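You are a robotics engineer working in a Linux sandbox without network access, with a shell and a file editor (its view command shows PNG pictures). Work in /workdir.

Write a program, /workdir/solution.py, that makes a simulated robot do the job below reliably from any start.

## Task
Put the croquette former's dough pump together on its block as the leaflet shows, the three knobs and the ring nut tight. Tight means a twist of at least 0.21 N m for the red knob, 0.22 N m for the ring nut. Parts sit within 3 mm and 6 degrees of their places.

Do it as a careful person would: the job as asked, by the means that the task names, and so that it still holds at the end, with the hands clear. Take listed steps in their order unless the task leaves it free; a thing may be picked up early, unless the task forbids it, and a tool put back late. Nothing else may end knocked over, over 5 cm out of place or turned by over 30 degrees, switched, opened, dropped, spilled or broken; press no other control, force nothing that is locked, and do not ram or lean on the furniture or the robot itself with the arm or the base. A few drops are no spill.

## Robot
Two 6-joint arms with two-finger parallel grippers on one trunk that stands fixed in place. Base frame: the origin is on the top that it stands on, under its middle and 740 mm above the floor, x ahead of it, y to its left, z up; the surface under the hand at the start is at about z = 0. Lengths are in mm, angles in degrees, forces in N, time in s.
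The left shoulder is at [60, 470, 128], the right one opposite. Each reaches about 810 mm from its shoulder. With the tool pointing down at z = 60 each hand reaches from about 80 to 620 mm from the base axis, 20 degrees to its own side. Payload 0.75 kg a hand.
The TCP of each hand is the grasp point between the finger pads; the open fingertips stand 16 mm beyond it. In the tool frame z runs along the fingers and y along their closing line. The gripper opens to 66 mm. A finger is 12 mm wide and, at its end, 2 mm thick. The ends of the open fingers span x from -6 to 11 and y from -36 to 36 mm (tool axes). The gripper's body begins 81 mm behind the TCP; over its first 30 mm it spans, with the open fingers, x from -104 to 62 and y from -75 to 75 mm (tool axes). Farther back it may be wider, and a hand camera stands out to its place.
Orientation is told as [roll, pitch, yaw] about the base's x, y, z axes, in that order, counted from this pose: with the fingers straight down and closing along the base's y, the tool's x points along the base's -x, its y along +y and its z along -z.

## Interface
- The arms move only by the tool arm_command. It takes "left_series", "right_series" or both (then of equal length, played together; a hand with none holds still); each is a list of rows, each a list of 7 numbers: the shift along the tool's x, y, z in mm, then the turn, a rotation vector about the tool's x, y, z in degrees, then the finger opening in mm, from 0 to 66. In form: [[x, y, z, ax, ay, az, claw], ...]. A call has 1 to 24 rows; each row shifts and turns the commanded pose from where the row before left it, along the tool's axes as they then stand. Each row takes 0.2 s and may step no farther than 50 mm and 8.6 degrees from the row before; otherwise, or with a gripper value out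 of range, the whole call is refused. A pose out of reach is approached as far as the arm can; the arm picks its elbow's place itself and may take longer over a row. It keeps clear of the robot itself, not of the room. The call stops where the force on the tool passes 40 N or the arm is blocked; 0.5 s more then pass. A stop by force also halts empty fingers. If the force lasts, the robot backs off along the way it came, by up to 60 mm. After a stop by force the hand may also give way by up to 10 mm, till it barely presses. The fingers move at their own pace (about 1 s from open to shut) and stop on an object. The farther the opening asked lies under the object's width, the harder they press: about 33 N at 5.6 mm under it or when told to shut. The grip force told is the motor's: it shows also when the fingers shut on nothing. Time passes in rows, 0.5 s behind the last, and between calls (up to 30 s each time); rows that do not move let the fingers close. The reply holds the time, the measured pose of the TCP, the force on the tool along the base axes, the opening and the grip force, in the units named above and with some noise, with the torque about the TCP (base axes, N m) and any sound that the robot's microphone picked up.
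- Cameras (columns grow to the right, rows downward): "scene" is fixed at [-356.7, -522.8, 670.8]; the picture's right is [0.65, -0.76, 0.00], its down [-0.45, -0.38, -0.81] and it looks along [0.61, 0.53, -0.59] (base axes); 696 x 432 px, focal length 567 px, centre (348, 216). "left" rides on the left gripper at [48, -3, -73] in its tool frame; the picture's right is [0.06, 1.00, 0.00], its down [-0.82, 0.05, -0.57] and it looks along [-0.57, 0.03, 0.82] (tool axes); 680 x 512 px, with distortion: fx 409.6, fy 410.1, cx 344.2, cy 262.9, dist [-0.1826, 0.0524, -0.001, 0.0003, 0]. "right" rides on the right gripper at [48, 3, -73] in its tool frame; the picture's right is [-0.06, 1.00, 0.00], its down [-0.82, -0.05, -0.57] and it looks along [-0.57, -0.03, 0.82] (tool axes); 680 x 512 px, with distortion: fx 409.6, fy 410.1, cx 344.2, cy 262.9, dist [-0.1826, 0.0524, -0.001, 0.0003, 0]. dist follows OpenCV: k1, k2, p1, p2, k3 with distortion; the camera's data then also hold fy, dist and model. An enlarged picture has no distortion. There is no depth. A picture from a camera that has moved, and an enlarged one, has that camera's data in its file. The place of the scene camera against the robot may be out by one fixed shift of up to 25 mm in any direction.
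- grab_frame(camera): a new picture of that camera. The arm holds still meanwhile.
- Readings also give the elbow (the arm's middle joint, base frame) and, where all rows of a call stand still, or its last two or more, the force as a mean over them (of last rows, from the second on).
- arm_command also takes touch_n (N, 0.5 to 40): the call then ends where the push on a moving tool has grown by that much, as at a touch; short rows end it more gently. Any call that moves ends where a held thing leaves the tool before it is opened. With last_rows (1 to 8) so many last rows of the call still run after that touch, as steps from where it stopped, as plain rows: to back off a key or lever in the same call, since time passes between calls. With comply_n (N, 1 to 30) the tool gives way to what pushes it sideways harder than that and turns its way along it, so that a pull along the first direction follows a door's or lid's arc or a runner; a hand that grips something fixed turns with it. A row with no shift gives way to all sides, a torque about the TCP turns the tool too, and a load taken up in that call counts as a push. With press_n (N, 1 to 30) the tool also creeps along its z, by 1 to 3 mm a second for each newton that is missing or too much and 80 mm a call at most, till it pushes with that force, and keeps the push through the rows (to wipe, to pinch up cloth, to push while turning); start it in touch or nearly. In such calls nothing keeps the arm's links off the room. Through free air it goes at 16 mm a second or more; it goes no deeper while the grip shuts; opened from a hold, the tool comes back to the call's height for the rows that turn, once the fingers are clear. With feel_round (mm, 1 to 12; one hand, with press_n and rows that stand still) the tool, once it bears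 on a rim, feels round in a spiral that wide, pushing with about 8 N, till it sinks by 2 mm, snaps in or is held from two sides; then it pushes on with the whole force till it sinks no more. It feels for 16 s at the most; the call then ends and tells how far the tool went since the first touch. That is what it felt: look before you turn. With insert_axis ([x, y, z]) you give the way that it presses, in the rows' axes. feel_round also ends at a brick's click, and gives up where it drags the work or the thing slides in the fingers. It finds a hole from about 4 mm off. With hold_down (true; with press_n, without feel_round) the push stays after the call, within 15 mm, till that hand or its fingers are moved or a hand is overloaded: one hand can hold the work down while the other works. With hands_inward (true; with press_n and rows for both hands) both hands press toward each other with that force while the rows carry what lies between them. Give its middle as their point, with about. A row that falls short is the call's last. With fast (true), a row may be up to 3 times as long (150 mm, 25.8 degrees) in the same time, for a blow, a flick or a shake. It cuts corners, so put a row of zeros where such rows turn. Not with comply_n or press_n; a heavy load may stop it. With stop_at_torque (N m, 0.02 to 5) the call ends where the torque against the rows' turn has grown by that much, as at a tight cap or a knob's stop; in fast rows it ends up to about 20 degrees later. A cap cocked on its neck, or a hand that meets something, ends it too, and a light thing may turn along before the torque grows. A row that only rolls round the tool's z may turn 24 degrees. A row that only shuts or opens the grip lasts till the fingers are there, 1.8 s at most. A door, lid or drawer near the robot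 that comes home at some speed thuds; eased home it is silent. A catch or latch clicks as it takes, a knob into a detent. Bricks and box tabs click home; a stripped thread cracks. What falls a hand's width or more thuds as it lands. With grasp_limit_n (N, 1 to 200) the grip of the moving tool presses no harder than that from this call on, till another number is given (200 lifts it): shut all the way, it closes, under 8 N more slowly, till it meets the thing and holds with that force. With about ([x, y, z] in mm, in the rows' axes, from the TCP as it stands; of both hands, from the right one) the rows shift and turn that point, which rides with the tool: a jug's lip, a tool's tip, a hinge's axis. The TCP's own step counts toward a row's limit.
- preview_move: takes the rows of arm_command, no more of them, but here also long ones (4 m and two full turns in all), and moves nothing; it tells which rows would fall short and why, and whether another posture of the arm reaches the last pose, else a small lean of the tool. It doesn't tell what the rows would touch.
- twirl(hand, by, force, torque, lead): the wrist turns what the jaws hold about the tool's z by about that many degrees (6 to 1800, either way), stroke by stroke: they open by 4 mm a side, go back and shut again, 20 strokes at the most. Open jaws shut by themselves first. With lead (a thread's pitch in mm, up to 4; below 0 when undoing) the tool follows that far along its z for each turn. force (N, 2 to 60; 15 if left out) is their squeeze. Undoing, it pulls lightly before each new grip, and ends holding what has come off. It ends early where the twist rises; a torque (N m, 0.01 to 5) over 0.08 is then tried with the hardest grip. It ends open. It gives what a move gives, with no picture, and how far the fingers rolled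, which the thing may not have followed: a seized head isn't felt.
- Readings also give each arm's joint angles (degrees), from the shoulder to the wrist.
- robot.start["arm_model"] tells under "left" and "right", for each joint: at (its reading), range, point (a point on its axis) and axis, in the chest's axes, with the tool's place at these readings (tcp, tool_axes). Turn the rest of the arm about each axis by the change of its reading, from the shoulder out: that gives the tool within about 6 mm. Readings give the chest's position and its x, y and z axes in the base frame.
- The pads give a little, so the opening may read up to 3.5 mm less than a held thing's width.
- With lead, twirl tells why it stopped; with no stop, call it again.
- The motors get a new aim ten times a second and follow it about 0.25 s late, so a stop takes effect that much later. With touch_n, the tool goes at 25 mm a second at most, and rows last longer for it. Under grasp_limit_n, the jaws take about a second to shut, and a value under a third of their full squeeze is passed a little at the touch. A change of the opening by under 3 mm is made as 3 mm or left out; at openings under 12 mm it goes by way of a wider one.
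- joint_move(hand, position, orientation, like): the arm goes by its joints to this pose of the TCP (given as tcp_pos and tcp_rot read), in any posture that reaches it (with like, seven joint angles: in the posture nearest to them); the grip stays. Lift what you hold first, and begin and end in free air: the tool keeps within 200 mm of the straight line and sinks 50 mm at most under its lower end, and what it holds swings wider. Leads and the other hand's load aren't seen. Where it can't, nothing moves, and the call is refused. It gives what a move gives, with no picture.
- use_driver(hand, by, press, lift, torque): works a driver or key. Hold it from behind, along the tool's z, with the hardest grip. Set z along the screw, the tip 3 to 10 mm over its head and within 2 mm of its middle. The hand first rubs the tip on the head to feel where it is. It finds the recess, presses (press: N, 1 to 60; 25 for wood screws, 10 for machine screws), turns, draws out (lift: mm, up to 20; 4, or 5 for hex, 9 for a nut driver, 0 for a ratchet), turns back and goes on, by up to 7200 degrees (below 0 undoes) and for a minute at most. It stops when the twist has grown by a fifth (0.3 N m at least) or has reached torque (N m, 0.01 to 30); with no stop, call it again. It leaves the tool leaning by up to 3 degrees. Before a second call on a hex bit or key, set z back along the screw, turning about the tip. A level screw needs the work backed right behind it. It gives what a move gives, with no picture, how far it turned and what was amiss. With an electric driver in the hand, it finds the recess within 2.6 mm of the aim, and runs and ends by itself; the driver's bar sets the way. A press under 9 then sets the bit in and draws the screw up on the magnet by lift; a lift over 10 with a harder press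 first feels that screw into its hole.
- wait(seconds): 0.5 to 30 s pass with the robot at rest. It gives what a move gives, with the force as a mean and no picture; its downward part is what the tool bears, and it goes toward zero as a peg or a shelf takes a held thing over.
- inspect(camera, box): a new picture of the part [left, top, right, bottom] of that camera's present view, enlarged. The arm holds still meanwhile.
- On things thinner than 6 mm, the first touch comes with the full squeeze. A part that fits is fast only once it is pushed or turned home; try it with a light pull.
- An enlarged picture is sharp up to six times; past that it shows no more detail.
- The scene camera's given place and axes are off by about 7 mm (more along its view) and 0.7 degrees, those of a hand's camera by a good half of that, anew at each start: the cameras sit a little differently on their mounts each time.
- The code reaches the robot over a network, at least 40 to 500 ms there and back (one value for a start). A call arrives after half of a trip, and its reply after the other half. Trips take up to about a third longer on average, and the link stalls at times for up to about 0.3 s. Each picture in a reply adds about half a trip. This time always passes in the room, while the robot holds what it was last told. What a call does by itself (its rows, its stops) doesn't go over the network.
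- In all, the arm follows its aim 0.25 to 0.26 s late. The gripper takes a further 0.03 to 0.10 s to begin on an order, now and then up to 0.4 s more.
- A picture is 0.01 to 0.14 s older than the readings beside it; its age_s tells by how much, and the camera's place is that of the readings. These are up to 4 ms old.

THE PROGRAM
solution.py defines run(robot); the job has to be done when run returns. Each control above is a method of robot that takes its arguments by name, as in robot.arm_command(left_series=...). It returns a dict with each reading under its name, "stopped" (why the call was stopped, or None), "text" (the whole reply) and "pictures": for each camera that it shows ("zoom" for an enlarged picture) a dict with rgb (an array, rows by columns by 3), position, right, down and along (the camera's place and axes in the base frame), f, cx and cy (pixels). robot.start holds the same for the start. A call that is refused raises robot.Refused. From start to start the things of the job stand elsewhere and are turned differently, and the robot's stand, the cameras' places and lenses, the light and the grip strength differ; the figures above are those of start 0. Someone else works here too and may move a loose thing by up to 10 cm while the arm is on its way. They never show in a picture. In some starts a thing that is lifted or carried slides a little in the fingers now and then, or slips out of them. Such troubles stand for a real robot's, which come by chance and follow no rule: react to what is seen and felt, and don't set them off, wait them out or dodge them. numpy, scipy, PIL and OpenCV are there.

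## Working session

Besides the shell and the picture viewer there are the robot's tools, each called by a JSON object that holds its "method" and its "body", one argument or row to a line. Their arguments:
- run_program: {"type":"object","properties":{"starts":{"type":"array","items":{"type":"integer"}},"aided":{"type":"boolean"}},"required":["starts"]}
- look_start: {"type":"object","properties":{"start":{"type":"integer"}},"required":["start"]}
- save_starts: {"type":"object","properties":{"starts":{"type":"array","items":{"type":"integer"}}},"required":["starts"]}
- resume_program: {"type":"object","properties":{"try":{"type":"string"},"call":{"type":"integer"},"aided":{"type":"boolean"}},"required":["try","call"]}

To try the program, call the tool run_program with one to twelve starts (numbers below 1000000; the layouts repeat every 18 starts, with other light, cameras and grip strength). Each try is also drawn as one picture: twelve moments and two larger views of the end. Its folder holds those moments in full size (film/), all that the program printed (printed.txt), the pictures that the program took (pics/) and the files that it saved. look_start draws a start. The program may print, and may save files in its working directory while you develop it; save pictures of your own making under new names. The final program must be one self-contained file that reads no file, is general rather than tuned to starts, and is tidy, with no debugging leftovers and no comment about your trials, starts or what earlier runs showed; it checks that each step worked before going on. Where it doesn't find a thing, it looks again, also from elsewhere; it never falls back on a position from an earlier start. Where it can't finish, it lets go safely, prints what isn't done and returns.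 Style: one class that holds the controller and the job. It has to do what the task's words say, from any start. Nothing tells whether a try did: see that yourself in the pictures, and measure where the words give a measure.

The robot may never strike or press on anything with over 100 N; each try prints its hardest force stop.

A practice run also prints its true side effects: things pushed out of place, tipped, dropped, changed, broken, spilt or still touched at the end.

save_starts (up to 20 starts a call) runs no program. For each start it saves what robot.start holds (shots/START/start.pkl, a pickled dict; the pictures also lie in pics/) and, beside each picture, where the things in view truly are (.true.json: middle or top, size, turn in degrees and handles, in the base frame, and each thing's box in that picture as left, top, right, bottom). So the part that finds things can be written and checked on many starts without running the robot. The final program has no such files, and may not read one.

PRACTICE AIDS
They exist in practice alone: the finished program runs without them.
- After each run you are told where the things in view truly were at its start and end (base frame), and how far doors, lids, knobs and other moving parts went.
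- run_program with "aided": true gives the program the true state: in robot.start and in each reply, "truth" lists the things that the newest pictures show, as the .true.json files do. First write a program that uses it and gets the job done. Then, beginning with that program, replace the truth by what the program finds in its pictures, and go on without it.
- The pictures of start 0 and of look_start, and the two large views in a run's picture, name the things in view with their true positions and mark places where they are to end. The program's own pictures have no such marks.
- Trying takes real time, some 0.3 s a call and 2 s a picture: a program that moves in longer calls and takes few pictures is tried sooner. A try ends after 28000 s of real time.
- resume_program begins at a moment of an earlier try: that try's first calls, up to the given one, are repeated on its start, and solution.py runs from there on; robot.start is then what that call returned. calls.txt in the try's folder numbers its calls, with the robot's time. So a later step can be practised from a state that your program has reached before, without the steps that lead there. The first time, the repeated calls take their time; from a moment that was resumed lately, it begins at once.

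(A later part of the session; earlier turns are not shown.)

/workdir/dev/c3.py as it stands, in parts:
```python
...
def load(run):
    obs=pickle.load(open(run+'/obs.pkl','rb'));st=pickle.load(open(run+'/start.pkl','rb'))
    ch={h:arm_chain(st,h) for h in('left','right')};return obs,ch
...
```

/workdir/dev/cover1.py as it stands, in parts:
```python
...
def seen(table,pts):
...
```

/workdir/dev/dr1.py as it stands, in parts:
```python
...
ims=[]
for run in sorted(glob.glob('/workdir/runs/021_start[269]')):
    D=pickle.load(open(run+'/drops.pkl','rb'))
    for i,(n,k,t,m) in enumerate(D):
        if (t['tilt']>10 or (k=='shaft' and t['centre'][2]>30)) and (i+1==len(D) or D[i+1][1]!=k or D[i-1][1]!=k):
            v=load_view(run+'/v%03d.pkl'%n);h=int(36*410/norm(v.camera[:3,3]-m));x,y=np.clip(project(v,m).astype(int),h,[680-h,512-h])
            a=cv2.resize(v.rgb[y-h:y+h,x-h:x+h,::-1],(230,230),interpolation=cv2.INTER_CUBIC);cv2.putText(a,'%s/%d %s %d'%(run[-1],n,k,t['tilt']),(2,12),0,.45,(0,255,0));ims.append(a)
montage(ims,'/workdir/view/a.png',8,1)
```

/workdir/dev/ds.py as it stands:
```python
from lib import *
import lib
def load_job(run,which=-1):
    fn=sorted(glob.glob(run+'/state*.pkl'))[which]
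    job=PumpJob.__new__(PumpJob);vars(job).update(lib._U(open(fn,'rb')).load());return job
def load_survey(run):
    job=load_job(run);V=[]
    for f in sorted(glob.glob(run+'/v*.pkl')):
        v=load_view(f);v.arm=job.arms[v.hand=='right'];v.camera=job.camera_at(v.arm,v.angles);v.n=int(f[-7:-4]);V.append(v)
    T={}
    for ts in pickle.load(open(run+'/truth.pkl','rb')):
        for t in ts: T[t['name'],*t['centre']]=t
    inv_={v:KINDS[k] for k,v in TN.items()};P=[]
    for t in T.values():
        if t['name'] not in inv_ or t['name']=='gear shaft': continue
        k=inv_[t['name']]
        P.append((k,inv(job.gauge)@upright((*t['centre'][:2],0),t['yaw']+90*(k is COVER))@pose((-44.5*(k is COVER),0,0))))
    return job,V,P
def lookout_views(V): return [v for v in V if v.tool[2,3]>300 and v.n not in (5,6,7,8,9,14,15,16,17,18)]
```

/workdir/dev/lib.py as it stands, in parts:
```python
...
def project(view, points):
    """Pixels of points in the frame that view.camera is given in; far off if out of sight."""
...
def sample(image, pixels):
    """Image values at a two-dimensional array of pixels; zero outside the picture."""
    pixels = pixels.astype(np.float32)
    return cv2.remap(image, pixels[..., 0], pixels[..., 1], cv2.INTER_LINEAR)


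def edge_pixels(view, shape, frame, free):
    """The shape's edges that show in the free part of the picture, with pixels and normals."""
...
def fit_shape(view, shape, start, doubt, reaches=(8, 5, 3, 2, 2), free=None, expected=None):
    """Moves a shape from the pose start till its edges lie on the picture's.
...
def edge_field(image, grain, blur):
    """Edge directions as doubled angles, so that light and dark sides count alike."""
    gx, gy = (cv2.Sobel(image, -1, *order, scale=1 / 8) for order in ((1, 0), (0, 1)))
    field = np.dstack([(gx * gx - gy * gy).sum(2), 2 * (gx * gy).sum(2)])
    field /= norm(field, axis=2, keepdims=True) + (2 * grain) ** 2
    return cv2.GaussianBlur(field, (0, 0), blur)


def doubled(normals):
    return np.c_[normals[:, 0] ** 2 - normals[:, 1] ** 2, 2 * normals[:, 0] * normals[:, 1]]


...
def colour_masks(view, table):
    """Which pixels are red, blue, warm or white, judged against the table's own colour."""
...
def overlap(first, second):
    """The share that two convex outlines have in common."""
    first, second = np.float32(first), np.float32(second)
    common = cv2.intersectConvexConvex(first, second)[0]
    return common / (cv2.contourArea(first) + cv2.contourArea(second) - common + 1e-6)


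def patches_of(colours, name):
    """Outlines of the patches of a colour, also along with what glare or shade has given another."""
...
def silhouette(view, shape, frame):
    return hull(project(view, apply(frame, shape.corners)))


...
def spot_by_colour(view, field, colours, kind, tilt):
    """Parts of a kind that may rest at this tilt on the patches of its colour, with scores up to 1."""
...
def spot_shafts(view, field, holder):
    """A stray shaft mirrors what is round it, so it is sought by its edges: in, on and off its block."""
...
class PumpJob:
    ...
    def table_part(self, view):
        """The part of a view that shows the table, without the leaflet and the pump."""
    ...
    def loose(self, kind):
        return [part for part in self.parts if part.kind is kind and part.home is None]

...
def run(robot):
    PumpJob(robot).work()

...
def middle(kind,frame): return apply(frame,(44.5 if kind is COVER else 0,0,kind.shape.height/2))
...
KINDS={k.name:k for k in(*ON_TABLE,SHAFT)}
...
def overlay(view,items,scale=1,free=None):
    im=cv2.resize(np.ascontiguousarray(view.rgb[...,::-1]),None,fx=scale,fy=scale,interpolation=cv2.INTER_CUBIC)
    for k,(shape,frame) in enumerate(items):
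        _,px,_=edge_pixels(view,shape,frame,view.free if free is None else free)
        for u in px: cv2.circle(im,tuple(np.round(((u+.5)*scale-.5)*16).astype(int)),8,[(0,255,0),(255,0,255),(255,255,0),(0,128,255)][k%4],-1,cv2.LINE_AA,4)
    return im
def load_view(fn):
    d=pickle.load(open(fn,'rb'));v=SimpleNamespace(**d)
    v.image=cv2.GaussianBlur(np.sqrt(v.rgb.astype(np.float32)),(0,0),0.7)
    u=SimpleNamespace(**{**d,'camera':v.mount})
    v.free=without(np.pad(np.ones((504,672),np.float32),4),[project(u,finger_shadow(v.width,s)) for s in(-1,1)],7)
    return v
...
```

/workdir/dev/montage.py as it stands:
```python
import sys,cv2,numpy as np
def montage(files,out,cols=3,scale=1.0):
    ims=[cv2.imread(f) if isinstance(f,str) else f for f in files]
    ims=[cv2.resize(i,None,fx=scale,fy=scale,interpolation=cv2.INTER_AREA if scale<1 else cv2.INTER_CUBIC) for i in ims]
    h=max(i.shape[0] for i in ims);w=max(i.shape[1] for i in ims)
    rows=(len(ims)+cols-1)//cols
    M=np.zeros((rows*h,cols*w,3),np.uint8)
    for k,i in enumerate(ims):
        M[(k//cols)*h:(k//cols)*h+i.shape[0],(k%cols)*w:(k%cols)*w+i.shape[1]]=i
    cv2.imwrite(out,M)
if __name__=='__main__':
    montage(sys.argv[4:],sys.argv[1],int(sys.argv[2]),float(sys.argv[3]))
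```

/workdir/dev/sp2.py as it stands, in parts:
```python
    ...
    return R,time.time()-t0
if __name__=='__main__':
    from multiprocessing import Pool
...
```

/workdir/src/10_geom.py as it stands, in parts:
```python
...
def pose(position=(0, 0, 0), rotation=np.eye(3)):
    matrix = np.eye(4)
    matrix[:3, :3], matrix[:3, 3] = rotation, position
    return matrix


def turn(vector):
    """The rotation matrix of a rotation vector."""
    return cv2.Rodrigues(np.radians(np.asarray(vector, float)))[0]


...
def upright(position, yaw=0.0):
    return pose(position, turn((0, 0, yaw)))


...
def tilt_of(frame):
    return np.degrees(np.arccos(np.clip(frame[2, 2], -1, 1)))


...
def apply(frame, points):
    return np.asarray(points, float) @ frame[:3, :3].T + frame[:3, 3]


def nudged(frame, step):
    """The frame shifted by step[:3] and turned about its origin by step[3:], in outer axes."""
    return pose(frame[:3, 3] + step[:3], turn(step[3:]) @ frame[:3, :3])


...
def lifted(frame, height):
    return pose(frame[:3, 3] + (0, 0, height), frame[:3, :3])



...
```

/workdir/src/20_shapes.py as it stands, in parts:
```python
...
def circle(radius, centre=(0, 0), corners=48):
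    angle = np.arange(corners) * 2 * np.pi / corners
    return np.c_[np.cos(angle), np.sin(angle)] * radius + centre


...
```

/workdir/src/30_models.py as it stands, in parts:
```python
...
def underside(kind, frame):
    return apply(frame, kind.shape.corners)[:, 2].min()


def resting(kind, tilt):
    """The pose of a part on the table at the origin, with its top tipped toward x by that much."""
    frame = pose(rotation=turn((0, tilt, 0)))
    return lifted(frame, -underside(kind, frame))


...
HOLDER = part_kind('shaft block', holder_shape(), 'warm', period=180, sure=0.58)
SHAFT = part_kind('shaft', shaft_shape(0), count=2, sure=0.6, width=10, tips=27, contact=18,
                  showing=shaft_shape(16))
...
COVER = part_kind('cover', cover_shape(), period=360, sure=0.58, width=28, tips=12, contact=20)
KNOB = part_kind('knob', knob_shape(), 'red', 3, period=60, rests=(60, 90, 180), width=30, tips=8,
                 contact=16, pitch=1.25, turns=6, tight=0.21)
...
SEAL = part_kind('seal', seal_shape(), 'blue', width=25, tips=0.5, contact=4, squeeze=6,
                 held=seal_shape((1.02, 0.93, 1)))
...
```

```bash
cd /workdir/dev && cat > sp4.py <<'E'
from ds import *
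from itertools import groupby
lib.LOG=lambda *a:None
def one(run):
    job=load_job(run,0);D=pickle.load(open(run+'/drops.pkl','rb'));out=[]
    for p in job.parts: p.kind=KINDS[p.kind.name]
    for k,G in groupby(D,key=lambda d:d[1]):
        G=list(G);kind=KINDS[k]
        if len(sys.argv)>1 and k not in sys.argv[1:]: continue
        if kind in(SEAL,COVER): continue
        out.append('%s %s true tilt %.0f z %.0f'%(run[-6:],k,G[-1][2]['tilt'],G[-1][2]['centre'][2]))
        for n,_,t,m in G:
            v=load_view(run+'/v%03d.pkl'%n);v.free=job.table_part(v);t0=time.time()
            colours,field=colour_masks(v,v.free),edge_field(v.image,2*v.grain,.8)
            F=list(spot_shafts(v,field,job.loose(HOLDER)[0].frame)) if kind is SHAFT else [f for tilt in (0,*kind.rests) for f in spot_by_colour(v,field,colours,kind,tilt)]
            F.sort(key=lambda f:-f[0]);S=[];seen=set()
            for s,p in F:
                e=middle(kind,p.frame)-m;key=(round(tilt_of(p.frame)),norm(e[:2])<20,round(p.frame[2,3]),*(np.round(e[:2]/8) if kind is SHAFT else ()))
                if key in seen: continue
                seen.add(key)
                if norm(e[:2])<20: S.append('%d/z%d:%.2f(%.1f)'%(key[0],key[2],s,norm(e[:2])))
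                elif s>.45 and (key[0] or kind is SHAFT): S.append('[far %d/z%d:%.2f %.0f]'%(key[0],key[2],s,norm(e[:2])))
            out.append('    v%d d%.0f %.1fs '%(n,norm(v.camera[:3,3]-m),time.time()-t0)+' '.join(S[:7]))
    return out
if __name__=='__main__':
    from multiprocessing import Pool
    cv2.setNumThreads(1)
    for o in Pool(2).map(one,sorted(glob.glob('/workdir/runs/021_start[269]'))): print('\n'.join(o))
E
python3 sp4.py knob 'filling tube' nozzle
```

```text
start2 knob true tilt 0 z 12
    v26 d280 1.2s 0/z0:0.77(0.4) 90/z14:0.38(1.4) 180/z23:0.38(4.9) 60/z7:0.37(10.2)
    v27 d285 1.2s 0/z0:0.77(1.3) 180/z23:0.46(7.3) 90/z14:0.36(1.4) 60/z7:0.25(11.9)
    v28 d189 0.0s 
    v29 d129 0.6s 0/z0:0.81(1.2) 180/z23:0.37(4.1) 60/z7:0.33(3.7) 90/z14:0.28(1.8)
start2 filling tube true tilt 0 z 24
    v31 d275 0.5s 0/z0:0.78(0.2) 101/z14:0.50(16.3)
    v32 d277 0.4s 0/z0:0.76(0.2) 101/z14:0.50(16.2)
    v33 d176 0.2s 0/z0:0.69(0.8) 101/z14:0.32(18.0)
    v34 d117 0.2s 0/z0:0.68(0.3) 101/z14:0.31(16.2)
start2 nozzle true tilt 108 z 15
    v36 d330 2.3s 108/z20:0.69(0.7) 48/z10:0.34(13.7) 180/z36:0.27(15.7) 0/z0:0.23(8.3)
    v37 d292 1.6s 108/z20:0.67(1.2) 48/z10:0.38(13.8) 0/z0:0.35(3.1) 180/z36:0.32(12.0)
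    v38 d186 1.9s 108/z20:0.70(1.2) 48/z10:0.39(2.9) 180/z36:0.29(8.7) 0/z0:0.22(2.9)
    v39 d124 0.8s 108/z20:0.59(1.3) 180/z36:0.28(7.1) 48/z10:0.28(4.8) 0/z0:0.27(2.3)
start2 knob true tilt 61 z 13
    v41 d270 1.1s [far 180/z23:0.50 357] [far 60/z7:0.49 341] 90/z14:0.48(0.7) 60/z7:0.47(4.6) 0/z0:0.36(3.0) 180/z23:0.31(1.4)
    v42 d285 0.5s 60/z7:0.53(1.3) 90/z14:0.35(4.8) 180/z23:0.23(3.1) 0/z0:0.22(6.4)
    v43 d187 0.6s 0/z0:0.50(4.1) 60/z7:0.48(5.5) 180/z23:0.43(6.1) 90/z14:0.43(2.6)
    v44 d127 0.1s 
start2 knob true tilt 0 z 12
    v61 d304 0.5s 0/z0:0.69(0.5) 90/z14:0.44(1.3) 180/z23:0.41(6.5) 60/z7:0.24(10.7)
    v62 d295 0.5s 0/z0:0.67(0.9) 60/z7:0.51(4.8) 180/z23:0.41(6.3) 90/z14:0.32(0.8)
    v63 d191 0.0s 
    v64 d131 0.6s 0/z0:0.73(0.5) 60/z7:0.41(3.9) 180/z23:0.32(5.3) 90/z14:0.32(1.7)
start6 knob true tilt 180 z 12
    v26 d261 2.0s 0/z0:0.53(3.2) 180/z23:0.51(0.3) [far 180/z23:0.48 231] [far 90/z14:0.47 225] 90/z14:0.42(3.4) 60/z7:0.40(5.3)
    v27 d288 0.7s 180/z23:0.61(0.3) 60/z7:0.54(2.1) 0/z0:0.54(4.6) 90/z14:0.42(4.5)
    v28 d189 1.3s 180/z23:0.57(1.1) 0/z0:0.50(4.2) 90/z14:0.35(4.4) 60/z7:0.25(5.5)
    v29 d130 1.1s 180/z23:0.50(0.6) 0/z0:0.43(3.9) 90/z14:0.40(3.3) 60/z7:0.36(5.2)
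start6 filling tube true tilt 101 z 9
    v31 d322 0.2s 101/z14:0.72(0.8) 0/z0:0.16(9.6)
    v32 d301 0.1s 101/z14:0.63(1.2)
    v33 d188 0.0s 
    v34 d132 0.1s 
start6 nozzle true tilt 0 z 18
    v36 d282 2.0s 0/z0:0.79(0.6) 48/z10:0.43(7.7) 180/z36:0.42(8.8) 108/z20:0.40(3.5)
    v37 d284 1.7s 0/z0:0.78(0.9) 108/z20:0.44(3.1) 48/z10:0.41(7.8) 180/z36:0.39(8.4)
    v38 d182 0.5s 
    v39 d124 1.7s 0/z0:0.83(1.4) 108/z20:0.32(4.1) 180/z36:0.29(5.2) 48/z10:0.27(4.0)
start6 knob true tilt 0 z 12
    v41 d293 1.7s 0/z0:0.75(0.7) [far 180/z23:0.54 173] [far 60/z7:0.54 183] 60/z7:0.49(5.0) 90/z14:0.37(0.7) 180/z23:0.37(6.6)
    v42 d286 1.1s 0/z0:0.77(0.6) 60/z7:0.49(4.8) [far 90/z14:0.48 185] 180/z23:0.45(5.8) [far 60/z7:0.45 185] 90/z14:0.42(1.2)
    v43 d187 0.1s 
    v44 d129 0.6s 0/z0:0.71(0.5) 60/z7:0.37(4.2) 90/z14:0.33(1.0) 180/z23:0.22(5.1)
start6 knob true tilt 57 z 14
    v61 d292 1.0s 0/z0:0.56(3.8) 60/z7:0.48(2.3) 90/z14:0.45(4.6) 180/z23:0.36(1.3)
    v62 d295 1.2s [far 180/z23:0.58 210] 0/z0:0.52(4.3) [far 60/z7:0.47 207] 60/z7:0.47(1.6) 90/z14:0.47(4.6) 180/z23:0.39(5.8)
    v63 d187 0.7s 60/z7:0.46(4.9) 180/z23:0.44(3.4) 0/z0:0.41(3.1) 90/z14:0.39(5.2)
    v64 d126 0.0s 
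start9 knob true tilt 180 z 12
    v28 d305 1.0s 180/z23:0.56(0.6) 0/z0:0.44(5.1) 90/z14:0.43(1.8) 60/z7:0.40(1.5)
    v29 d288 1.6s 180/z23:0.64(0.8) 0/z0:0.59(3.4) [far 180/z23:0.47 94] [far 60/z7:0.47 91] 90/z14:0.44(5.5) 60/z7:0.32(4.9)
    v30 d189 1.2s [far 60/z7:0.55 70] 180/z23:0.54(0.2) 0/z0:0.51(5.5) 90/z14:0.36(4.7) 60/z7:0.32(4.9)
    v31 d130 1.8s 180/z23:0.47(0.7) 60/z7:0.42(1.3) 90/z14:0.39(4.3) 0/z0:0.33(4.5)
start9 filling tube true tilt 0 z 24
    v33 d273 0.3s 0/z0:0.75(0.6) 101/z14:0.60(16.4)
    v34 d282 0.6s 0/z0:0.83(0.5) 101/z14:0.46(17.1)
    v35 d179 0.1s 0/z0:0.80(0.4) 101/z14:0.36(17.3)
    v36 d122 0.1s 
start9 nozzle true tilt 0 z 18
    v38 d269 3.0s 0/z0:0.86(0.7) 48/z10:0.46(7.3) 180/z36:0.45(6.1) 108/z20:0.39(3.9)
    v39 d281 2.8s 0/z0:0.87(0.8) 48/z10:0.48(8.6) 180/z36:0.47(7.5) 108/z20:0.27(9.5)
    v40 d184 0.1s 
    v41 d124 1.0s 0/z0:0.87(1.1) 108/z20:0.41(4.5) 180/z36:0.37(7.0) 48/z10:0.36(4.4)
start9 knob true tilt 180 z 12
    v43 d265 1.7s [far 180/z23:0.63 120] [far 60/z7:0.58 120] [far 90/z14:0.53 193] 0/z0:0.53(4.1) 180/z23:0.51(0.6) 90/z14:0.41(3.5) 60/z7:0.31(4.3)
    v44 d288 1.8s [far 180/z23:0.61 121] 180/z23:0.58(0.7) [far 60/z7:0.58 119] 0/z0:0.45(4.8) 60/z7:0.40(5.1) 90/z14:0.40(2.1)
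    v45 d190 1.8s [far 180/z23:0.61 120] 180/z23:0.58(0.3) [far 60/z7:0.47 118] 90/z14:0.39(5.0) 0/z0:0.34(5.0) 60/z7:0.32(4.5)
    v46 d130 1.2s 180/z23:0.53(0.4) [far 180/z23:0.47 121] 90/z14:0.36(4.7) 0/z0:0.31(5.3) 60/z7:0.29(4.0)
start9 knob true tilt 0 z 12
    v63 d310 1.6s 0/z0:0.69(0.3) [far 180/z23:0.60 61] 90/z14:0.49(1.7) 180/z23:0.38(6.5) 60/z7:0.33(9.7)
    v64 d289 1.1s 0/z0:0.80(0.8) [far 180/z23:0.57 62] 60/z7:0.50(4.9) 180/z23:0.46(6.9) 90/z14:0.37(2.3)
    v65 d188 0.0s 
    v66 d131 1.1s 0/z0:0.70(0.4) 180/z23:0.32(6.2) 60/z7:0.32(4.0) 90/z14:0.29(0.8)
```

```bash
cd /workdir/dev && python3 sp4.py shaft
```

```text
start2 shaft true tilt 90 z 5
    v21 d266 4.4s [far 0/z4:0.73 103] 90/z5:0.60(1.3) [far 90/z5:0.52 42] [far 0/z20:0.52 102] [far 0/z4:0.45 53] 0/z0:0.43(20.0) 90/z5:0.38(5.3)
    v22 d297 5.1s [far 0/z0:0.88 307] [far 90/z5:0.84 367] [far 0/z0:0.57 338] 90/z5:0.52(0.2) [far 90/z25:0.52 69] [far 90/z5:0.50 173]
    v23 d194 5.0s [far 0/z4:0.80 103] [far 90/z5:0.65 50] [far 90/z5:0.58 92] [far 0/z20:0.57 82] [far 90/z5:0.48 38] [far 90/z5:0.47 331] [far 90/z5:0.47 36]
    v24 d135 5.1s [far 0/z20:0.91 101] [far 0/z4:0.80 103] [far 0/z0:0.72 229] [far 0/z0:0.70 233] [far 90/z5:0.66 94] 90/z5:0.62(1.6) [far 90/z5:0.61 231]
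start2 shaft true tilt 40 z 35
    v56 d243 4.9s [far 0/z20:0.64 54] [far 90/z5:0.49 231] [far 0/z4:0.48 52] 0/z4:0.35(12.6) 0/z20:0.33(16.5) 0/z20:0.32(13.1)
    v57 d267 5.2s [far 0/z0:0.90 338] [far 90/z5:0.87 350] [far 90/z5:0.85 355] [far 90/z5:0.68 196] [far 90/z5:0.61 98] [far 90/z5:0.61 99] [far 0/z0:0.59 362]
    v58 d167 4.1s [far 90/z5:0.67 358] [far 90/z5:0.65 359] [far 0/z0:0.64 319] [far 90/z5:0.63 34] [far 90/z5:0.63 354] [far 90/z5:0.56 259] [far 90/z5:0.55 60]
    v59 d109 4.8s [far 0/z20:0.55 52] [far 90/z5:0.53 43] 90/z25:0.41(13.3) 90/z25:0.34(16.3) 0/z4:0.28(11.9)
start6 shaft true tilt 0 z 44
    v21 d250 4.3s [far 0/z0:0.91 296] [far 90/z5:0.90 339] [far 90/z5:0.90 305] [far 90/z5:0.88 315] 0/z20:0.74(0.2) [far 0/z4:0.72 65] [far 0/z0:0.58 126]
    v22 d260 4.7s 0/z20:0.79(0.5) [far 0/z4:0.78 63] [far 0/z20:0.68 54] [far 0/z0:0.68 250] [far 90/z5:0.65 239] [far 90/z5:0.64 25] [far 90/z5:0.62 240]
    v23 d161 3.7s 0/z20:0.84(0.2) [far 90/z5:0.78 406] [far 90/z25:0.56 27] [far 90/z5:0.55 398] [far 90/z5:0.47 406] [far 90/z5:0.46 397] 0/z20:0.08(9.7)
    v24 d101 5.0s 0/z20:0.75(0.4) [far 90/z5:0.57 168] [far 90/z5:0.53 134] [far 0/z0:0.53 116] [far 90/z5:0.50 32] [far 90/z5:0.48 136] [far 0/z0:0.48 20]
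start6 shaft true tilt 0 z 44
    v56 d249 5.0s [far 90/z5:0.86 577] 0/z20:0.78(0.5) 0/z0:0.67(13.2) [far 90/z5:0.64 234] [far 0/z20:0.61 25] [far 0/z0:0.59 108] [far 0/z0:0.58 109]
    v57 d261 4.7s [far 0/z20:0.77 25] 0/z20:0.77(0.6) [far 0/z0:0.67 107] [far 90/z5:0.61 238] 0/z0:0.59(15.5) [far 90/z5:0.56 24] [far 90/z5:0.47 236]
    v58 d159 3.3s [far 0/z20:0.88 26] [far 0/z0:0.57 199] [far 90/z25:0.55 40] [far 0/z20:0.51 32] [far 90/z5:0.47 58]
    v59 d100 4.5s [far 0/z20:0.83 25] 0/z20:0.67(0.4) 0/z0:0.66(11.9) [far 90/z5:0.65 233] [far 0/z0:0.57 41] [far 0/z0:0.57 20] [far 90/z5:0.55 258]
start9 shaft true tilt 0 z 28
    v23 d285 4.9s [far 90/z5:0.91 431] 0/z4:0.87(0.3) [far 0/z0:0.84 371] [far 0/z0:0.77 503] [far 0/z4:0.76 60] [far 0/z0:0.67 140] [far 0/z20:0.59 46]
    v24 d277 4.8s [far 0/z0:0.96 146] 0/z4:0.90(0.5) [far 0/z4:0.85 60] [far 90/z5:0.75 459] [far 0/z20:0.67 59] 0/z20:0.58(7.8) [far 0/z0:0.47 162]
    v25 d175 5.0s [far 0/z4:0.83 60] 0/z4:0.76(0.5) [far 90/z5:0.72 29] [far 90/z5:0.68 64] [far 0/z0:0.66 114] [far 0/z0:0.60 36] [far 0/z0:0.58 137]
    v26 d116 5.0s [far 0/z0:0.88 282] 0/z4:0.84(0.5) [far 0/z4:0.79 59] [far 90/z5:0.74 284] 0/z20:0.60(2.6) [far 0/z20:0.51 60] [far 0/z0:0.49 42]
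start9 shaft true tilt 0 z 28
    v58 d302 5.2s [far 0/z4:0.88 60] 0/z4:0.84(0.3) [far 0/z0:0.84 221] [far 90/z5:0.81 231] [far 90/z5:0.78 234] [far 0/z20:0.69 68] [far 0/z0:0.64 174]
    v59 d277 5.0s [far 0/z0:0.91 217] 0/z4:0.86(0.3) [far 90/z5:0.81 225] [far 90/z5:0.74 228] [far 0/z4:0.73 60] [far 0/z0:0.62 166] [far 0/z0:0.60 210]
    v60 d176 3.5s [far 0/z0:0.83 221] [far 90/z5:0.75 231] [far 0/z0:0.74 408] [far 90/z5:0.64 275] [far 90/z5:0.62 405] [far 90/z5:0.58 286] [far 90/z5:0.57 405]
    v61 d117 4.9s [far 0/z0:0.98 224] [far 0/z4:0.89 60] 0/z4:0.81(0.2) [far 90/z5:0.78 234] [far 90/z5:0.55 233] 0/z20:0.50(0.5) [far 90/z5:0.48 271]
```

```bash
cd /workdir/dev && cat > dr2.py <<'E'
from ds import *
from montage import montage
lib.LOG=lambda *a:None
ims=[]
for run,ns in (('2',(41,42,43)),('6',(26,27,28,61,62,63)),('9',(28,29,30))):
    run='/workdir/runs/021_start'+run;job=load_job(run,0);D={d[0]:d for d in pickle.load(open(run+'/drops.pkl','rb'))}
    for n in ns:
        _,k,t,m=D[n];v=load_view(run+'/v%03d.pkl'%n);v.free=job.table_part(v);colours,field=colour_masks(v,v.free),edge_field(v.image,2*v.grain,.8)
        tilt=min(KNOB.rests,key=lambda r:abs(r-t['tilt']))
        F=[f for f in spot_by_colour(v,field,colours,KNOB,tilt) if norm(middle(KNOB,f[1].frame)[:2]-m[:2])<20];s,p=max(F,key=lambda f:f[0])
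        h=int(25*410/norm(v.camera[:3,3]-m));x,y=np.clip(project(v,m).astype(int),h,[680-h,512-h])
        a=cv2.resize(v.rgb[y-h:y+h,x-h:x+h,::-1],(200,200),interpolation=cv2.INTER_CUBIC);b=a.copy()
        for u in edge_pixels(v,KNOB.shape,p.frame,v.free)[1]: cv2.circle(b,tuple(np.round(((u+.5-(x-h,y-h))*100/h-.5)*16).astype(int)),8,(0,255,0),-1,cv2.LINE_AA,4)
        c=np.dstack([colours['white'],colours['warm'],colours['red']])[y-h:y+h,x-h:x+h]*255;c=cv2.resize(c,(200,200),interpolation=0)
        cv2.putText(a,'%s/%d %d %.2f'%(run[-1],n,t['tilt'],s),(2,12),0,.45,(0,255,0));ims+=[a,b,c]
montage(ims,'/workdir/view/a.png',9,1)
E
python3 dr2.py
```

```text
(no output)
```

View /workdir/view/a.png

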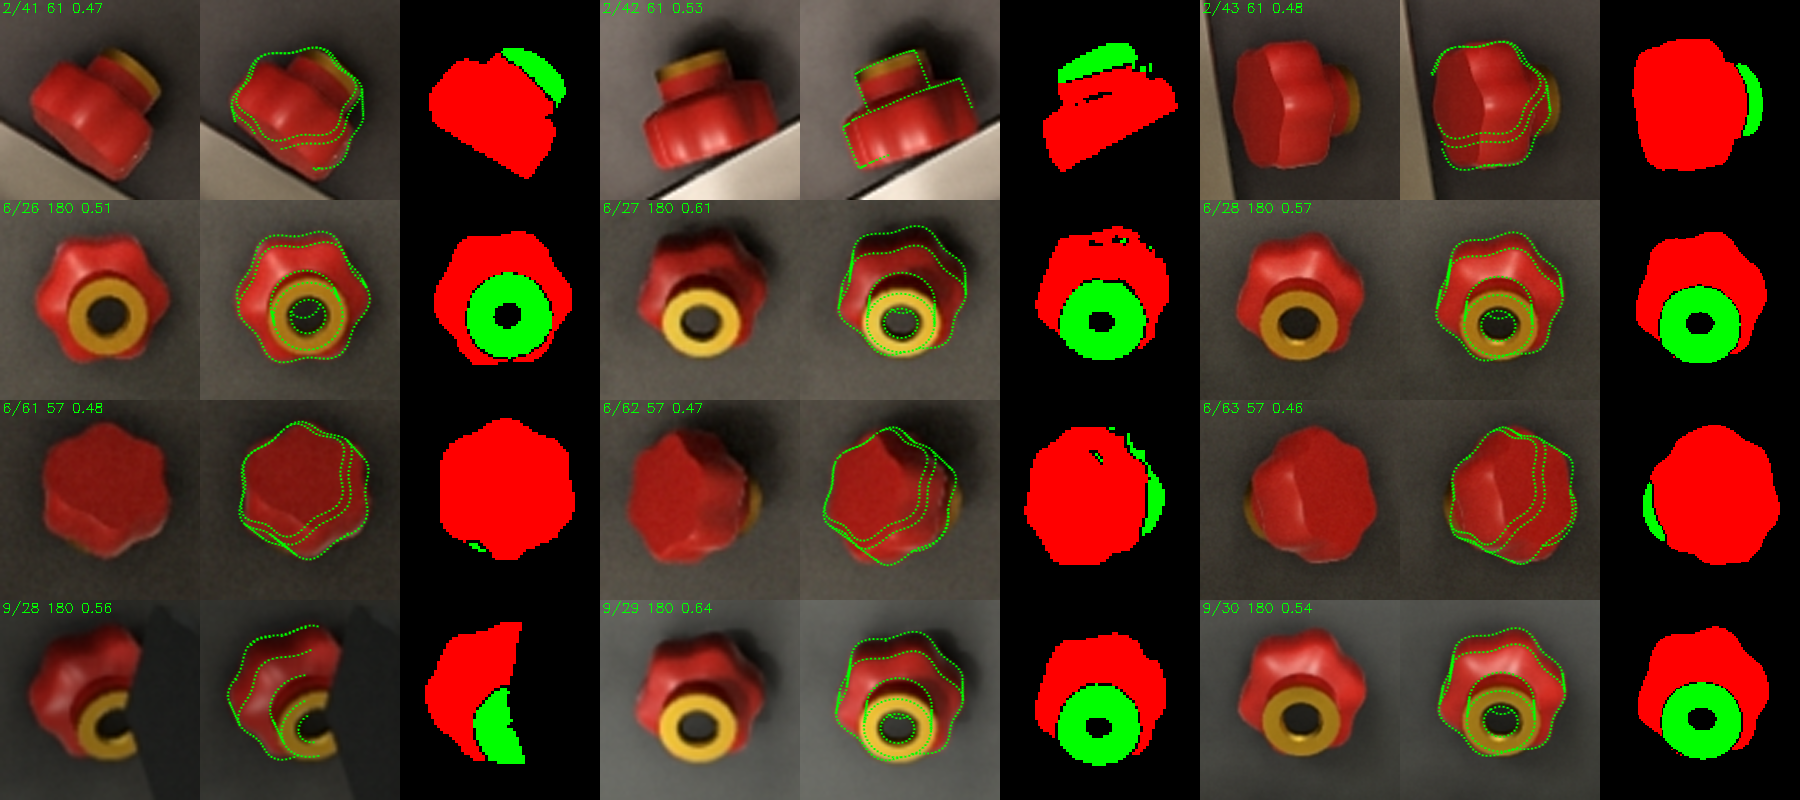

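```bash
cd /workdir/dev && cat > dr3.py <<'E'
from ds import *
from montage import montage
lib.LOG=lambda *a:None
ims=[]
for run,ns in (('2',(21,22,23)),('6',(21,56)),('9',(24,))):
    run='/workdir/runs/021_start'+run;job=load_job(run,0)
    for n in ns:
        v=load_view(run+'/v%03d.pkl'%n);v.free=job.table_part(v);field=edge_field(v.image,2*v.grain,.8)
        F=[f for f in spot_shafts(v,field,job.loose(HOLDER)[0].frame) if f[0]>.5]
        a=overlay(v,[(SHAFT.shape,p.frame) for s,p in F]);a[v.free<.5]//=2
        for s,p in F: cv2.putText(a,'%.2f'%s,tuple(project(v,p.frame[:3,3]).astype(int)+(5,15)),0,.4,(0,255,255))
        ims.append(a)
montage(ims,'/workdir/view/a.png',3,1)
E
python3 dr3.py
```

```text
(no output)
```

View /workdir/view/a.png

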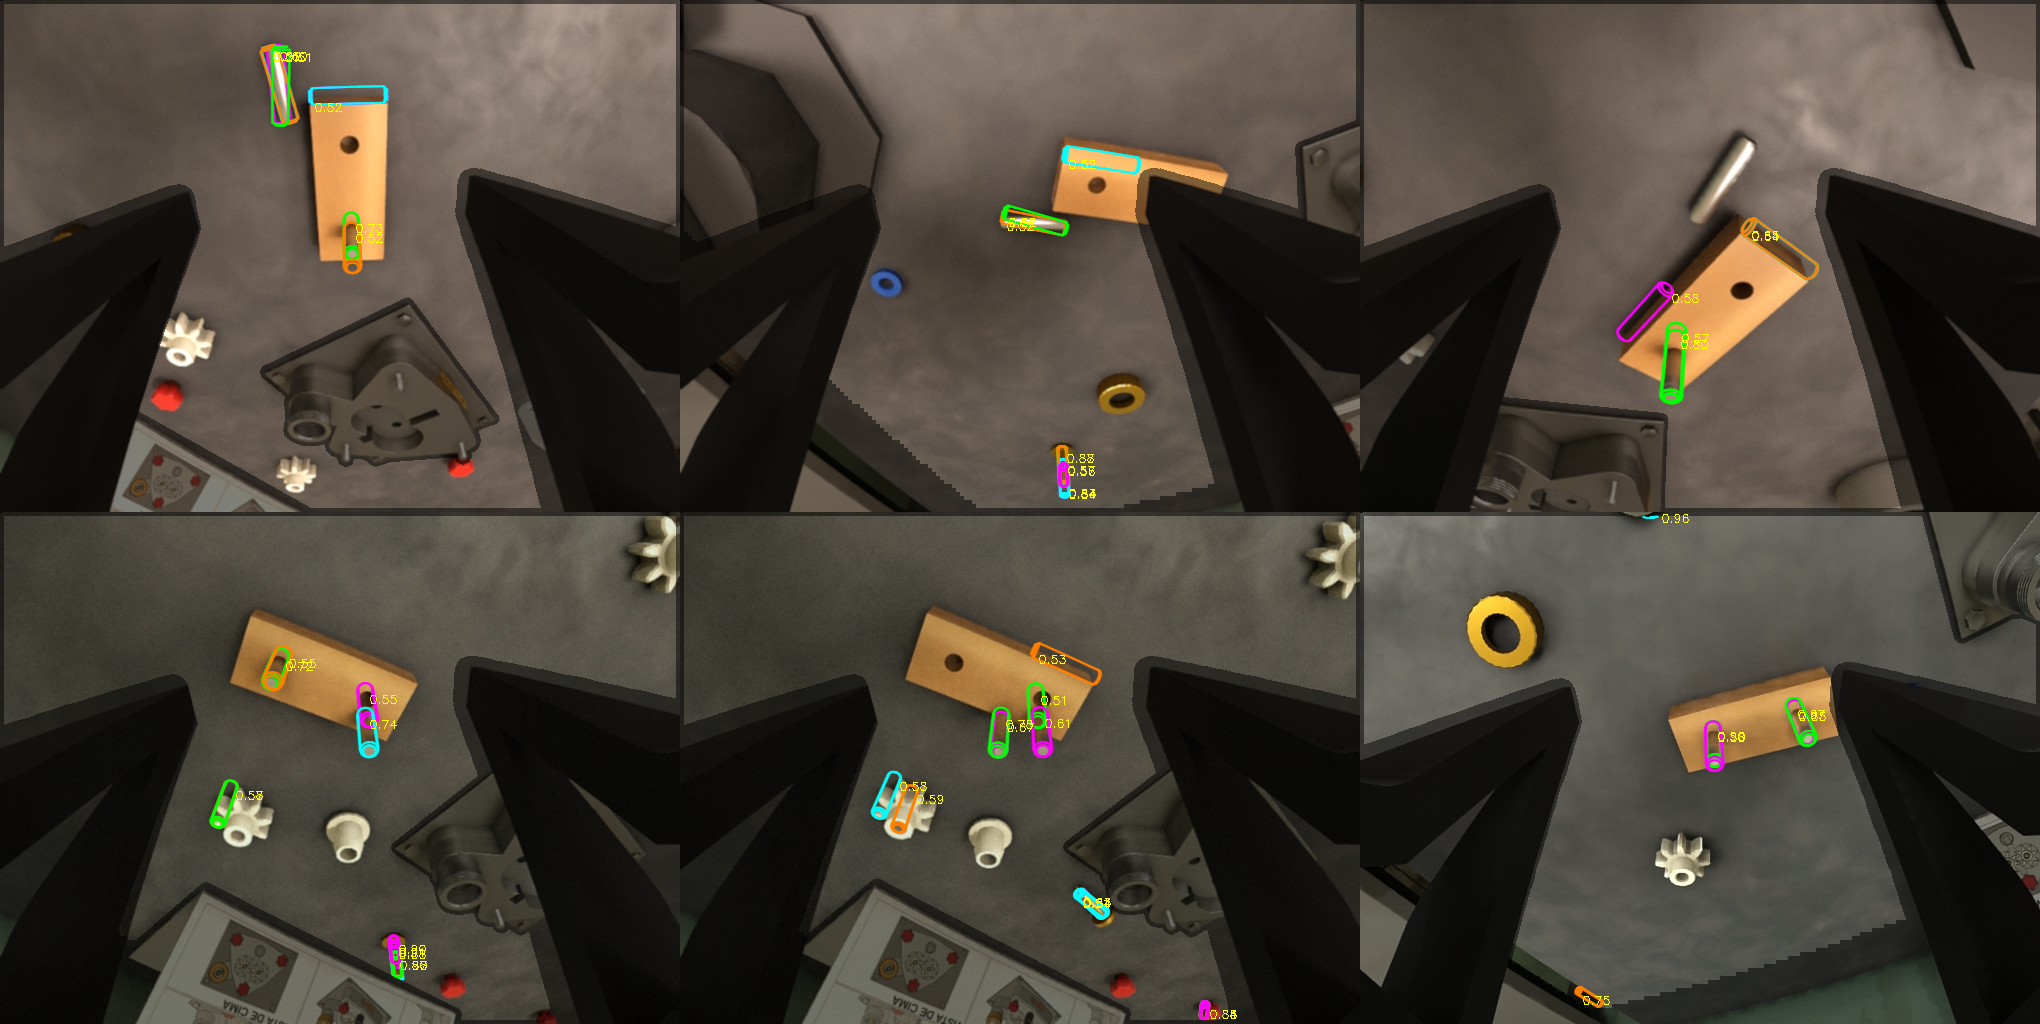

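```bash
cd /workdir/dev && cat > sp5.py <<'E'
from ds import *
from itertools import groupby
lib.LOG=lambda *a:None
def snap(views,shape,frame,reach,step=1.0):
    shifts=np.mgrid[-reach:reach+.1:step,-reach:reach+.1:step,0:1].reshape(3,-1).T
    M=[]
    for v in views:
        points,_,normals=edge_pixels(v,shape,frame,v.free)
        if len(points)>=12: M.append((sample(v.field,project(v,apply(frame,points)+shifts[:,None]))*doubled(normals)).sum(2).mean(1))
    if not M: return 0,frame
    M=np.mean(M,0);return M.max(),nudged(frame,np.r_[shifts[M.argmax()],0,0,0])
def one(run):
    job=load_job(run,0);D=pickle.load(open(run+'/drops.pkl','rb'));out=[]
    for k,G in groupby(D,key=lambda d:d[1]):
        G=list(G);kind=KINDS[k]
        if k not in sys.argv[1:]: continue
        V=[]
        for n,_,t,m in G[:3]:
            v=load_view(run+'/v%03d.pkl'%n);v.free=job.table_part(v);v.colours,v.field=colour_masks(v,v.free),edge_field(v.image,2*v.grain,.8);v.patches=list(patches_of(v.colours,kind.colour));V.append(v)
        t,m=G[0][2:];S=[];t0=time.time()
        for tilt in (0,*kind.rests):
            rest=resting(kind,tilt);yaws=np.arange(0,360,12) if tilt%180 else np.arange(0,kind.period or 1,280/kind.radius)
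            C=[]
            for yaw in yaws:
                f=upright((0,0,0),yaw)@rest;f[:2,3]+=m[:2]-middle(kind,f)[:2];C.append(snap(V,kind.shape,f,6))
            s,f=max(C,key=lambda c:c[0])
            fits=[fit_shape(v,kind.shape,f,(1,1,.5,.3,.3,3),(3,2,2)) for v in V]
            ov=[max([0]+[overlap(p,silhouette(v,kind.shape,ft.frame)) for p in v.patches]) for v,ft in zip(V,fits)]
            S.append('%d: m%.2f s%.2f o%.2f e%.1f'%(tilt,s,np.mean([ft.support for ft in fits]),np.mean(ov),norm(middle(kind,f)[:2]-m[:2])))
        out.append('%s %s %3.0f %.1fs | '%(run[-1:],k,t['tilt'],time.time()-t0)+' | '.join(S))
    return out
if __name__=='__main__':
    from multiprocessing import Pool
    cv2.setNumThreads(1)
    for o in Pool(2).map(one,sorted(glob.glob('/workdir/runs/021_start[269]'))): print('\n'.join(o))
E
python3 sp5.py knob 'filling tube' nozzle gear 'ring nut'
```

```text
2 knob   0 0.9s | 0: m0.84 s0.55 o0.63 e1.4 | 60: m0.41 s0.27 o0.57 e4.5 | 90: m0.30 s0.28 o0.53 e1.4 | 180: m0.40 s0.26 o0.46 e6.1
2 filling tube   0 0.5s | 0: m0.83 s0.80 o0.94 e0.0 | 101: m0.10 s0.24 o0.38 e8.5
2 nozzle 108 1.5s | 0: m0.23 s0.40 o0.79 e2.2 | 48: m0.27 s0.35 o0.73 e6.0 | 108: m0.60 s0.73 o0.95 e1.4 | 180: m0.17 s0.30 o0.68 e6.7
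2 knob  61 0.9s | 0: m0.35 s0.46 o0.76 e4.1 | 60: m0.43 s0.65 o0.86 e1.0 | 90: m0.25 s0.49 o0.80 e2.2 | 180: m0.32 s0.42 o0.75 e2.2
2 gear   0 2.4s | 0: m0.58 s0.81 o0.92 e0.0 | 90: m0.13 s0.33 o0.65 e5.0 | 126: m0.12 s0.37 o0.74 e4.2 | 180: m0.22 s0.44 o0.70 e1.4
2 ring nut   0 0.7s | 0: m0.91 s0.81 o0.96 e0.0 | 90: m0.18 s0.28 o0.55 e1.0 | 180: m0.52 s0.33 o0.76 e4.5
2 knob   0 0.9s | 0: m0.80 s0.50 o0.61 e1.0 | 60: m0.52 s0.34 o0.58 e5.4 | 90: m0.34 s0.25 o0.55 e0.0 | 180: m0.41 s0.25 o0.47 e5.7
2 gear   0 2.4s | 0: m0.59 s0.87 o0.93 e1.0 | 90: m0.11 s0.40 o0.62 e7.1 | 126: m0.11 s0.39 o0.68 e6.7 | 180: m0.19 s0.49 o0.71 e0.0
6 knob 180 1.0s | 0: m0.53 s0.43 o0.82 e3.0 | 60: m0.34 s0.46 o0.88 e1.4 | 90: m0.24 s0.43 o0.81 e3.2 | 180: m0.72 s0.59 o0.95 e0.0
6 filling tube 101 0.4s | 0: m-0.05 s0.23 o0.26 e6.7 | 101: m0.51 s0.49 o0.63 e1.4
6 nozzle   0 1.3s | 0: m0.70 s0.53 o0.65 e1.0 | 48: m0.33 s0.27 o0.58 e6.1 | 108: m0.25 s0.27 o0.57 e4.1 | 180: m0.35 s0.30 o0.51 e6.7
6 knob   0 0.9s | 0: m0.73 s0.54 o0.62 e0.0 | 60: m0.41 s0.30 o0.57 e4.5 | 90: m0.26 s0.25 o0.53 e1.0 | 180: m0.31 s0.25 o0.46 e6.0
6 gear   0 2.5s | 0: m0.52 s0.81 o0.94 e1.0 | 90: m0.09 s0.27 o0.41 e7.8 | 126: m0.11 s0.32 o0.69 e6.4 | 180: m0.19 s0.41 o0.68 e1.0
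6 ring nut   0 0.7s | 0: m0.83 s0.79 o0.96 e0.0 | 90: m0.17 s0.26 o0.55 e0.0 | 180: m0.44 s0.41 o0.95 e1.0
6 knob  57 1.1s | 0: m0.50 s0.51 o0.92 e3.6 | 60: m0.42 s0.50 o0.88 e1.0 | 90: m0.26 s0.40 o0.87 e4.5 | 180: m0.31 s0.40 o0.83 e3.0
6 gear   0 1.8s | 0: m0.59 s0.54 o0.40 e0.0 | 90: m0.13 s0.17 o0.35 e7.8 | 126: m0.14 s0.19 o0.33 e1.0 | 180: m0.17 s0.22 o0.32 e1.0
9 knob 180 1.0s | 0: m0.55 s0.54 o0.72 e5.1 | 60: m0.41 s0.54 o0.79 e1.0 | 90: m0.29 s0.48 o0.64 e1.4 | 180: m0.79 s0.70 o0.86 e1.0
9 filling tube   0 0.6s | 0: m0.79 s0.86 o0.93 e0.0 | 101: m0.12 s0.42 o0.42 e1.0
9 nozzle   0 1.3s | 0: m0.78 s0.60 o0.64 e1.0 | 48: m0.37 s0.29 o0.49 e3.0 | 108: m0.27 s0.27 o0.37 e6.0 | 180: m0.44 s0.33 o0.50 e6.0
9 knob 180 1.0s | 0: m0.50 s0.46 o0.78 e4.0 | 60: m0.35 s0.46 o0.88 e2.2 | 90: m0.26 s0.43 o0.79 e4.1 | 180: m0.74 s0.59 o0.94 e0.0
9 gear   0 2.3s | 0: m0.62 s0.84 o0.80 e0.0 | 90: m0.13 s0.40 o0.63 e6.4 | 126: m0.14 s0.38 o0.64 e4.1 | 180: m0.24 s0.55 o0.69 e1.0
9 ring nut   0 0.7s | 0: m0.91 s0.81 o0.96 e1.0 | 90: m0.22 s0.31 o0.56 e1.4 | 180: m0.54 s0.33 o0.77 e5.0
9 knob   0 0.8s | 0: m0.82 s0.53 o0.62 e1.0 | 60: m0.49 s0.33 o0.58 e5.4 | 90: m0.33 s0.26 o0.54 e1.4 | 180: m0.40 s0.34 o0.46 e6.1
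9 gear   0 2.1s | 0: m0.59 s0.84 o0.91 e1.0 | 90: m0.12 s0.40 o0.64 e6.1 | 126: m0.12 s0.43 o0.68 e6.4 | 180: m0.19 s0.52 o0.67 e1.0
```

```bash
cd /workdir/dev && cat > sp6.py <<'E'
from sp5 import *
from montage import montage
ims=[]
for run,ns in (('2',(41,42,43)),('6',(61,62,63))):
    run='/workdir/runs/021_start'+run;job=load_job(run,0);D={d[0]:d for d in pickle.load(open(run+'/drops.pkl','rb'))};V=[];kind=KNOB
    for n in ns:
        v=load_view(run+'/v%03d.pkl'%n);v.colours,v.field=colour_masks(v,job.table_part(v)),edge_field(v.image,2*v.grain,.8);v.free=job.table_part(v);v.patches=list(patches_of(v.colours,kind.colour));V.append(v)
    t,m=D[ns[0]][2:];print(t['tilt'],t['yaw'],t['centre'],m);R=[]
    for tilt in (54,57,60):
      for spin in (0,15,30,45):
        rest=pose(rotation=turn((0,tilt,0))@turn((0,0,spin)));rest=lifted(rest,-underside(kind,rest));C=[]
        for yaw in range(0,360,8):
            f=upright((0,0,0),yaw)@rest;f[:2,3]+=m[:2]-middle(kind,f)[:2];C.append((*snap(V,kind.shape,f,3),yaw))
        s,f,yaw=max(C,key=lambda c:c[0]);R.append((s,f))
        ov=[max([0]+[overlap(p,silhouette(v,kind.shape,f)) for p in v.patches]) for v in V]
        print(tilt,spin,'m%.2f'%s,yaw,np.array(ov),middle(kind,f)-m)
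    f=max(R,key=lambda r:r[0])[1]
    for v in V:
        h=int(25*410/norm(v.camera[:3,3]-m));x,y=np.clip(project(v,m).astype(int),h,[680-h,512-h])
        b=cv2.resize(v.rgb[y-h:y+h,x-h:x+h,::-1],(300,300),interpolation=cv2.INTER_CUBIC)
        for u in edge_pixels(v,KNOB.shape,f,v.free)[1]: cv2.circle(b,tuple(np.round(((u+.5-(x-h,y-h))*150/h-.5)*16).astype(int)),8,(0,255,0),-1,cv2.LINE_AA,4)
        ims.append(b)
montage(ims,'/workdir/view/a.png',6,1)
E
python3 sp6.py
```

```text
61 -102.0 [269.0, 126.0, 13.0] [276.98 126.56  13.  ]
54 0 m0.40 256 [0.82 0.8  0.91] [ 0.   -1.    0.23]
54 15 m0.32 256 [0.83 0.77 0.9 ] [ 0.   -1.    0.23]
54 30 m0.29 264 [0.8  0.71 0.88] [ 0.   -2.    0.41]
54 45 m0.35 264 [0.78 0.72 0.87] [-1.   -2.    0.23]
57 0 m0.44 256 [0.83 0.81 0.9 ] [ 0.   -1.   -0.03]
57 15 m0.37 256 [0.83 0.77 0.9 ] [ 0.   -1.    0.51]
57 30 m0.33 256 [0.83 0.77 0.9 ] [ 0.   -1.    0.84]
57 45 m0.38 264 [0.81 0.76 0.89] [-1.   -1.    0.51]
60 0 m0.49 256 [0.84 0.82 0.92] [ 1.   -1.   -0.05]
60 15 m0.42 256 [0.84 0.76 0.91] [ 0.   -1.    0.89]
60 30 m0.38 264 [0.83 0.77 0.91] [ 0.   -1.    1.23]
60 45 m0.44 264 [0.82 0.79 0.91] [ 0.   -1.    0.89]
57 4.0 [490.0, 128.0, 14.0] [488.68 123.39  14.  ]
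54 0 m0.46 112 [0.89 0.89 0.9 ] [-2.    0.   -0.77]
54 15 m0.57 152 [0.92 0.87 0.94] [ 0.    1.   -0.77]
54 30 m0.61 136 [0.93 0.87 0.94] [-1.    0.   -0.59]
54 45 m0.53 128 [0.91 0.88 0.93] [-1.    0.   -0.77]
57 0 m0.45 112 [0.89 0.88 0.89] [-1.    0.   -1.03]
57 15 m0.56 152 [0.92 0.87 0.94] [ 0.    1.   -0.49]
57 30 m0.62 136 [0.93 0.86 0.94] [-1.    0.   -0.16]
57 45 m0.52 128 [0.91 0.88 0.92] [-1.    0.   -0.49]
60 0 m0.43 112 [0.89 0.88 0.88] [-1.    0.   -1.05]
60 15 m0.54 152 [0.92 0.87 0.93] [ 0.    1.   -0.11]
60 30 m0.60 136 [0.91 0.85 0.92] [0.   0.   0.23]
60 45 m0.50 128 [0.91 0.87 0.92] [-1.    0.   -0.11]
```

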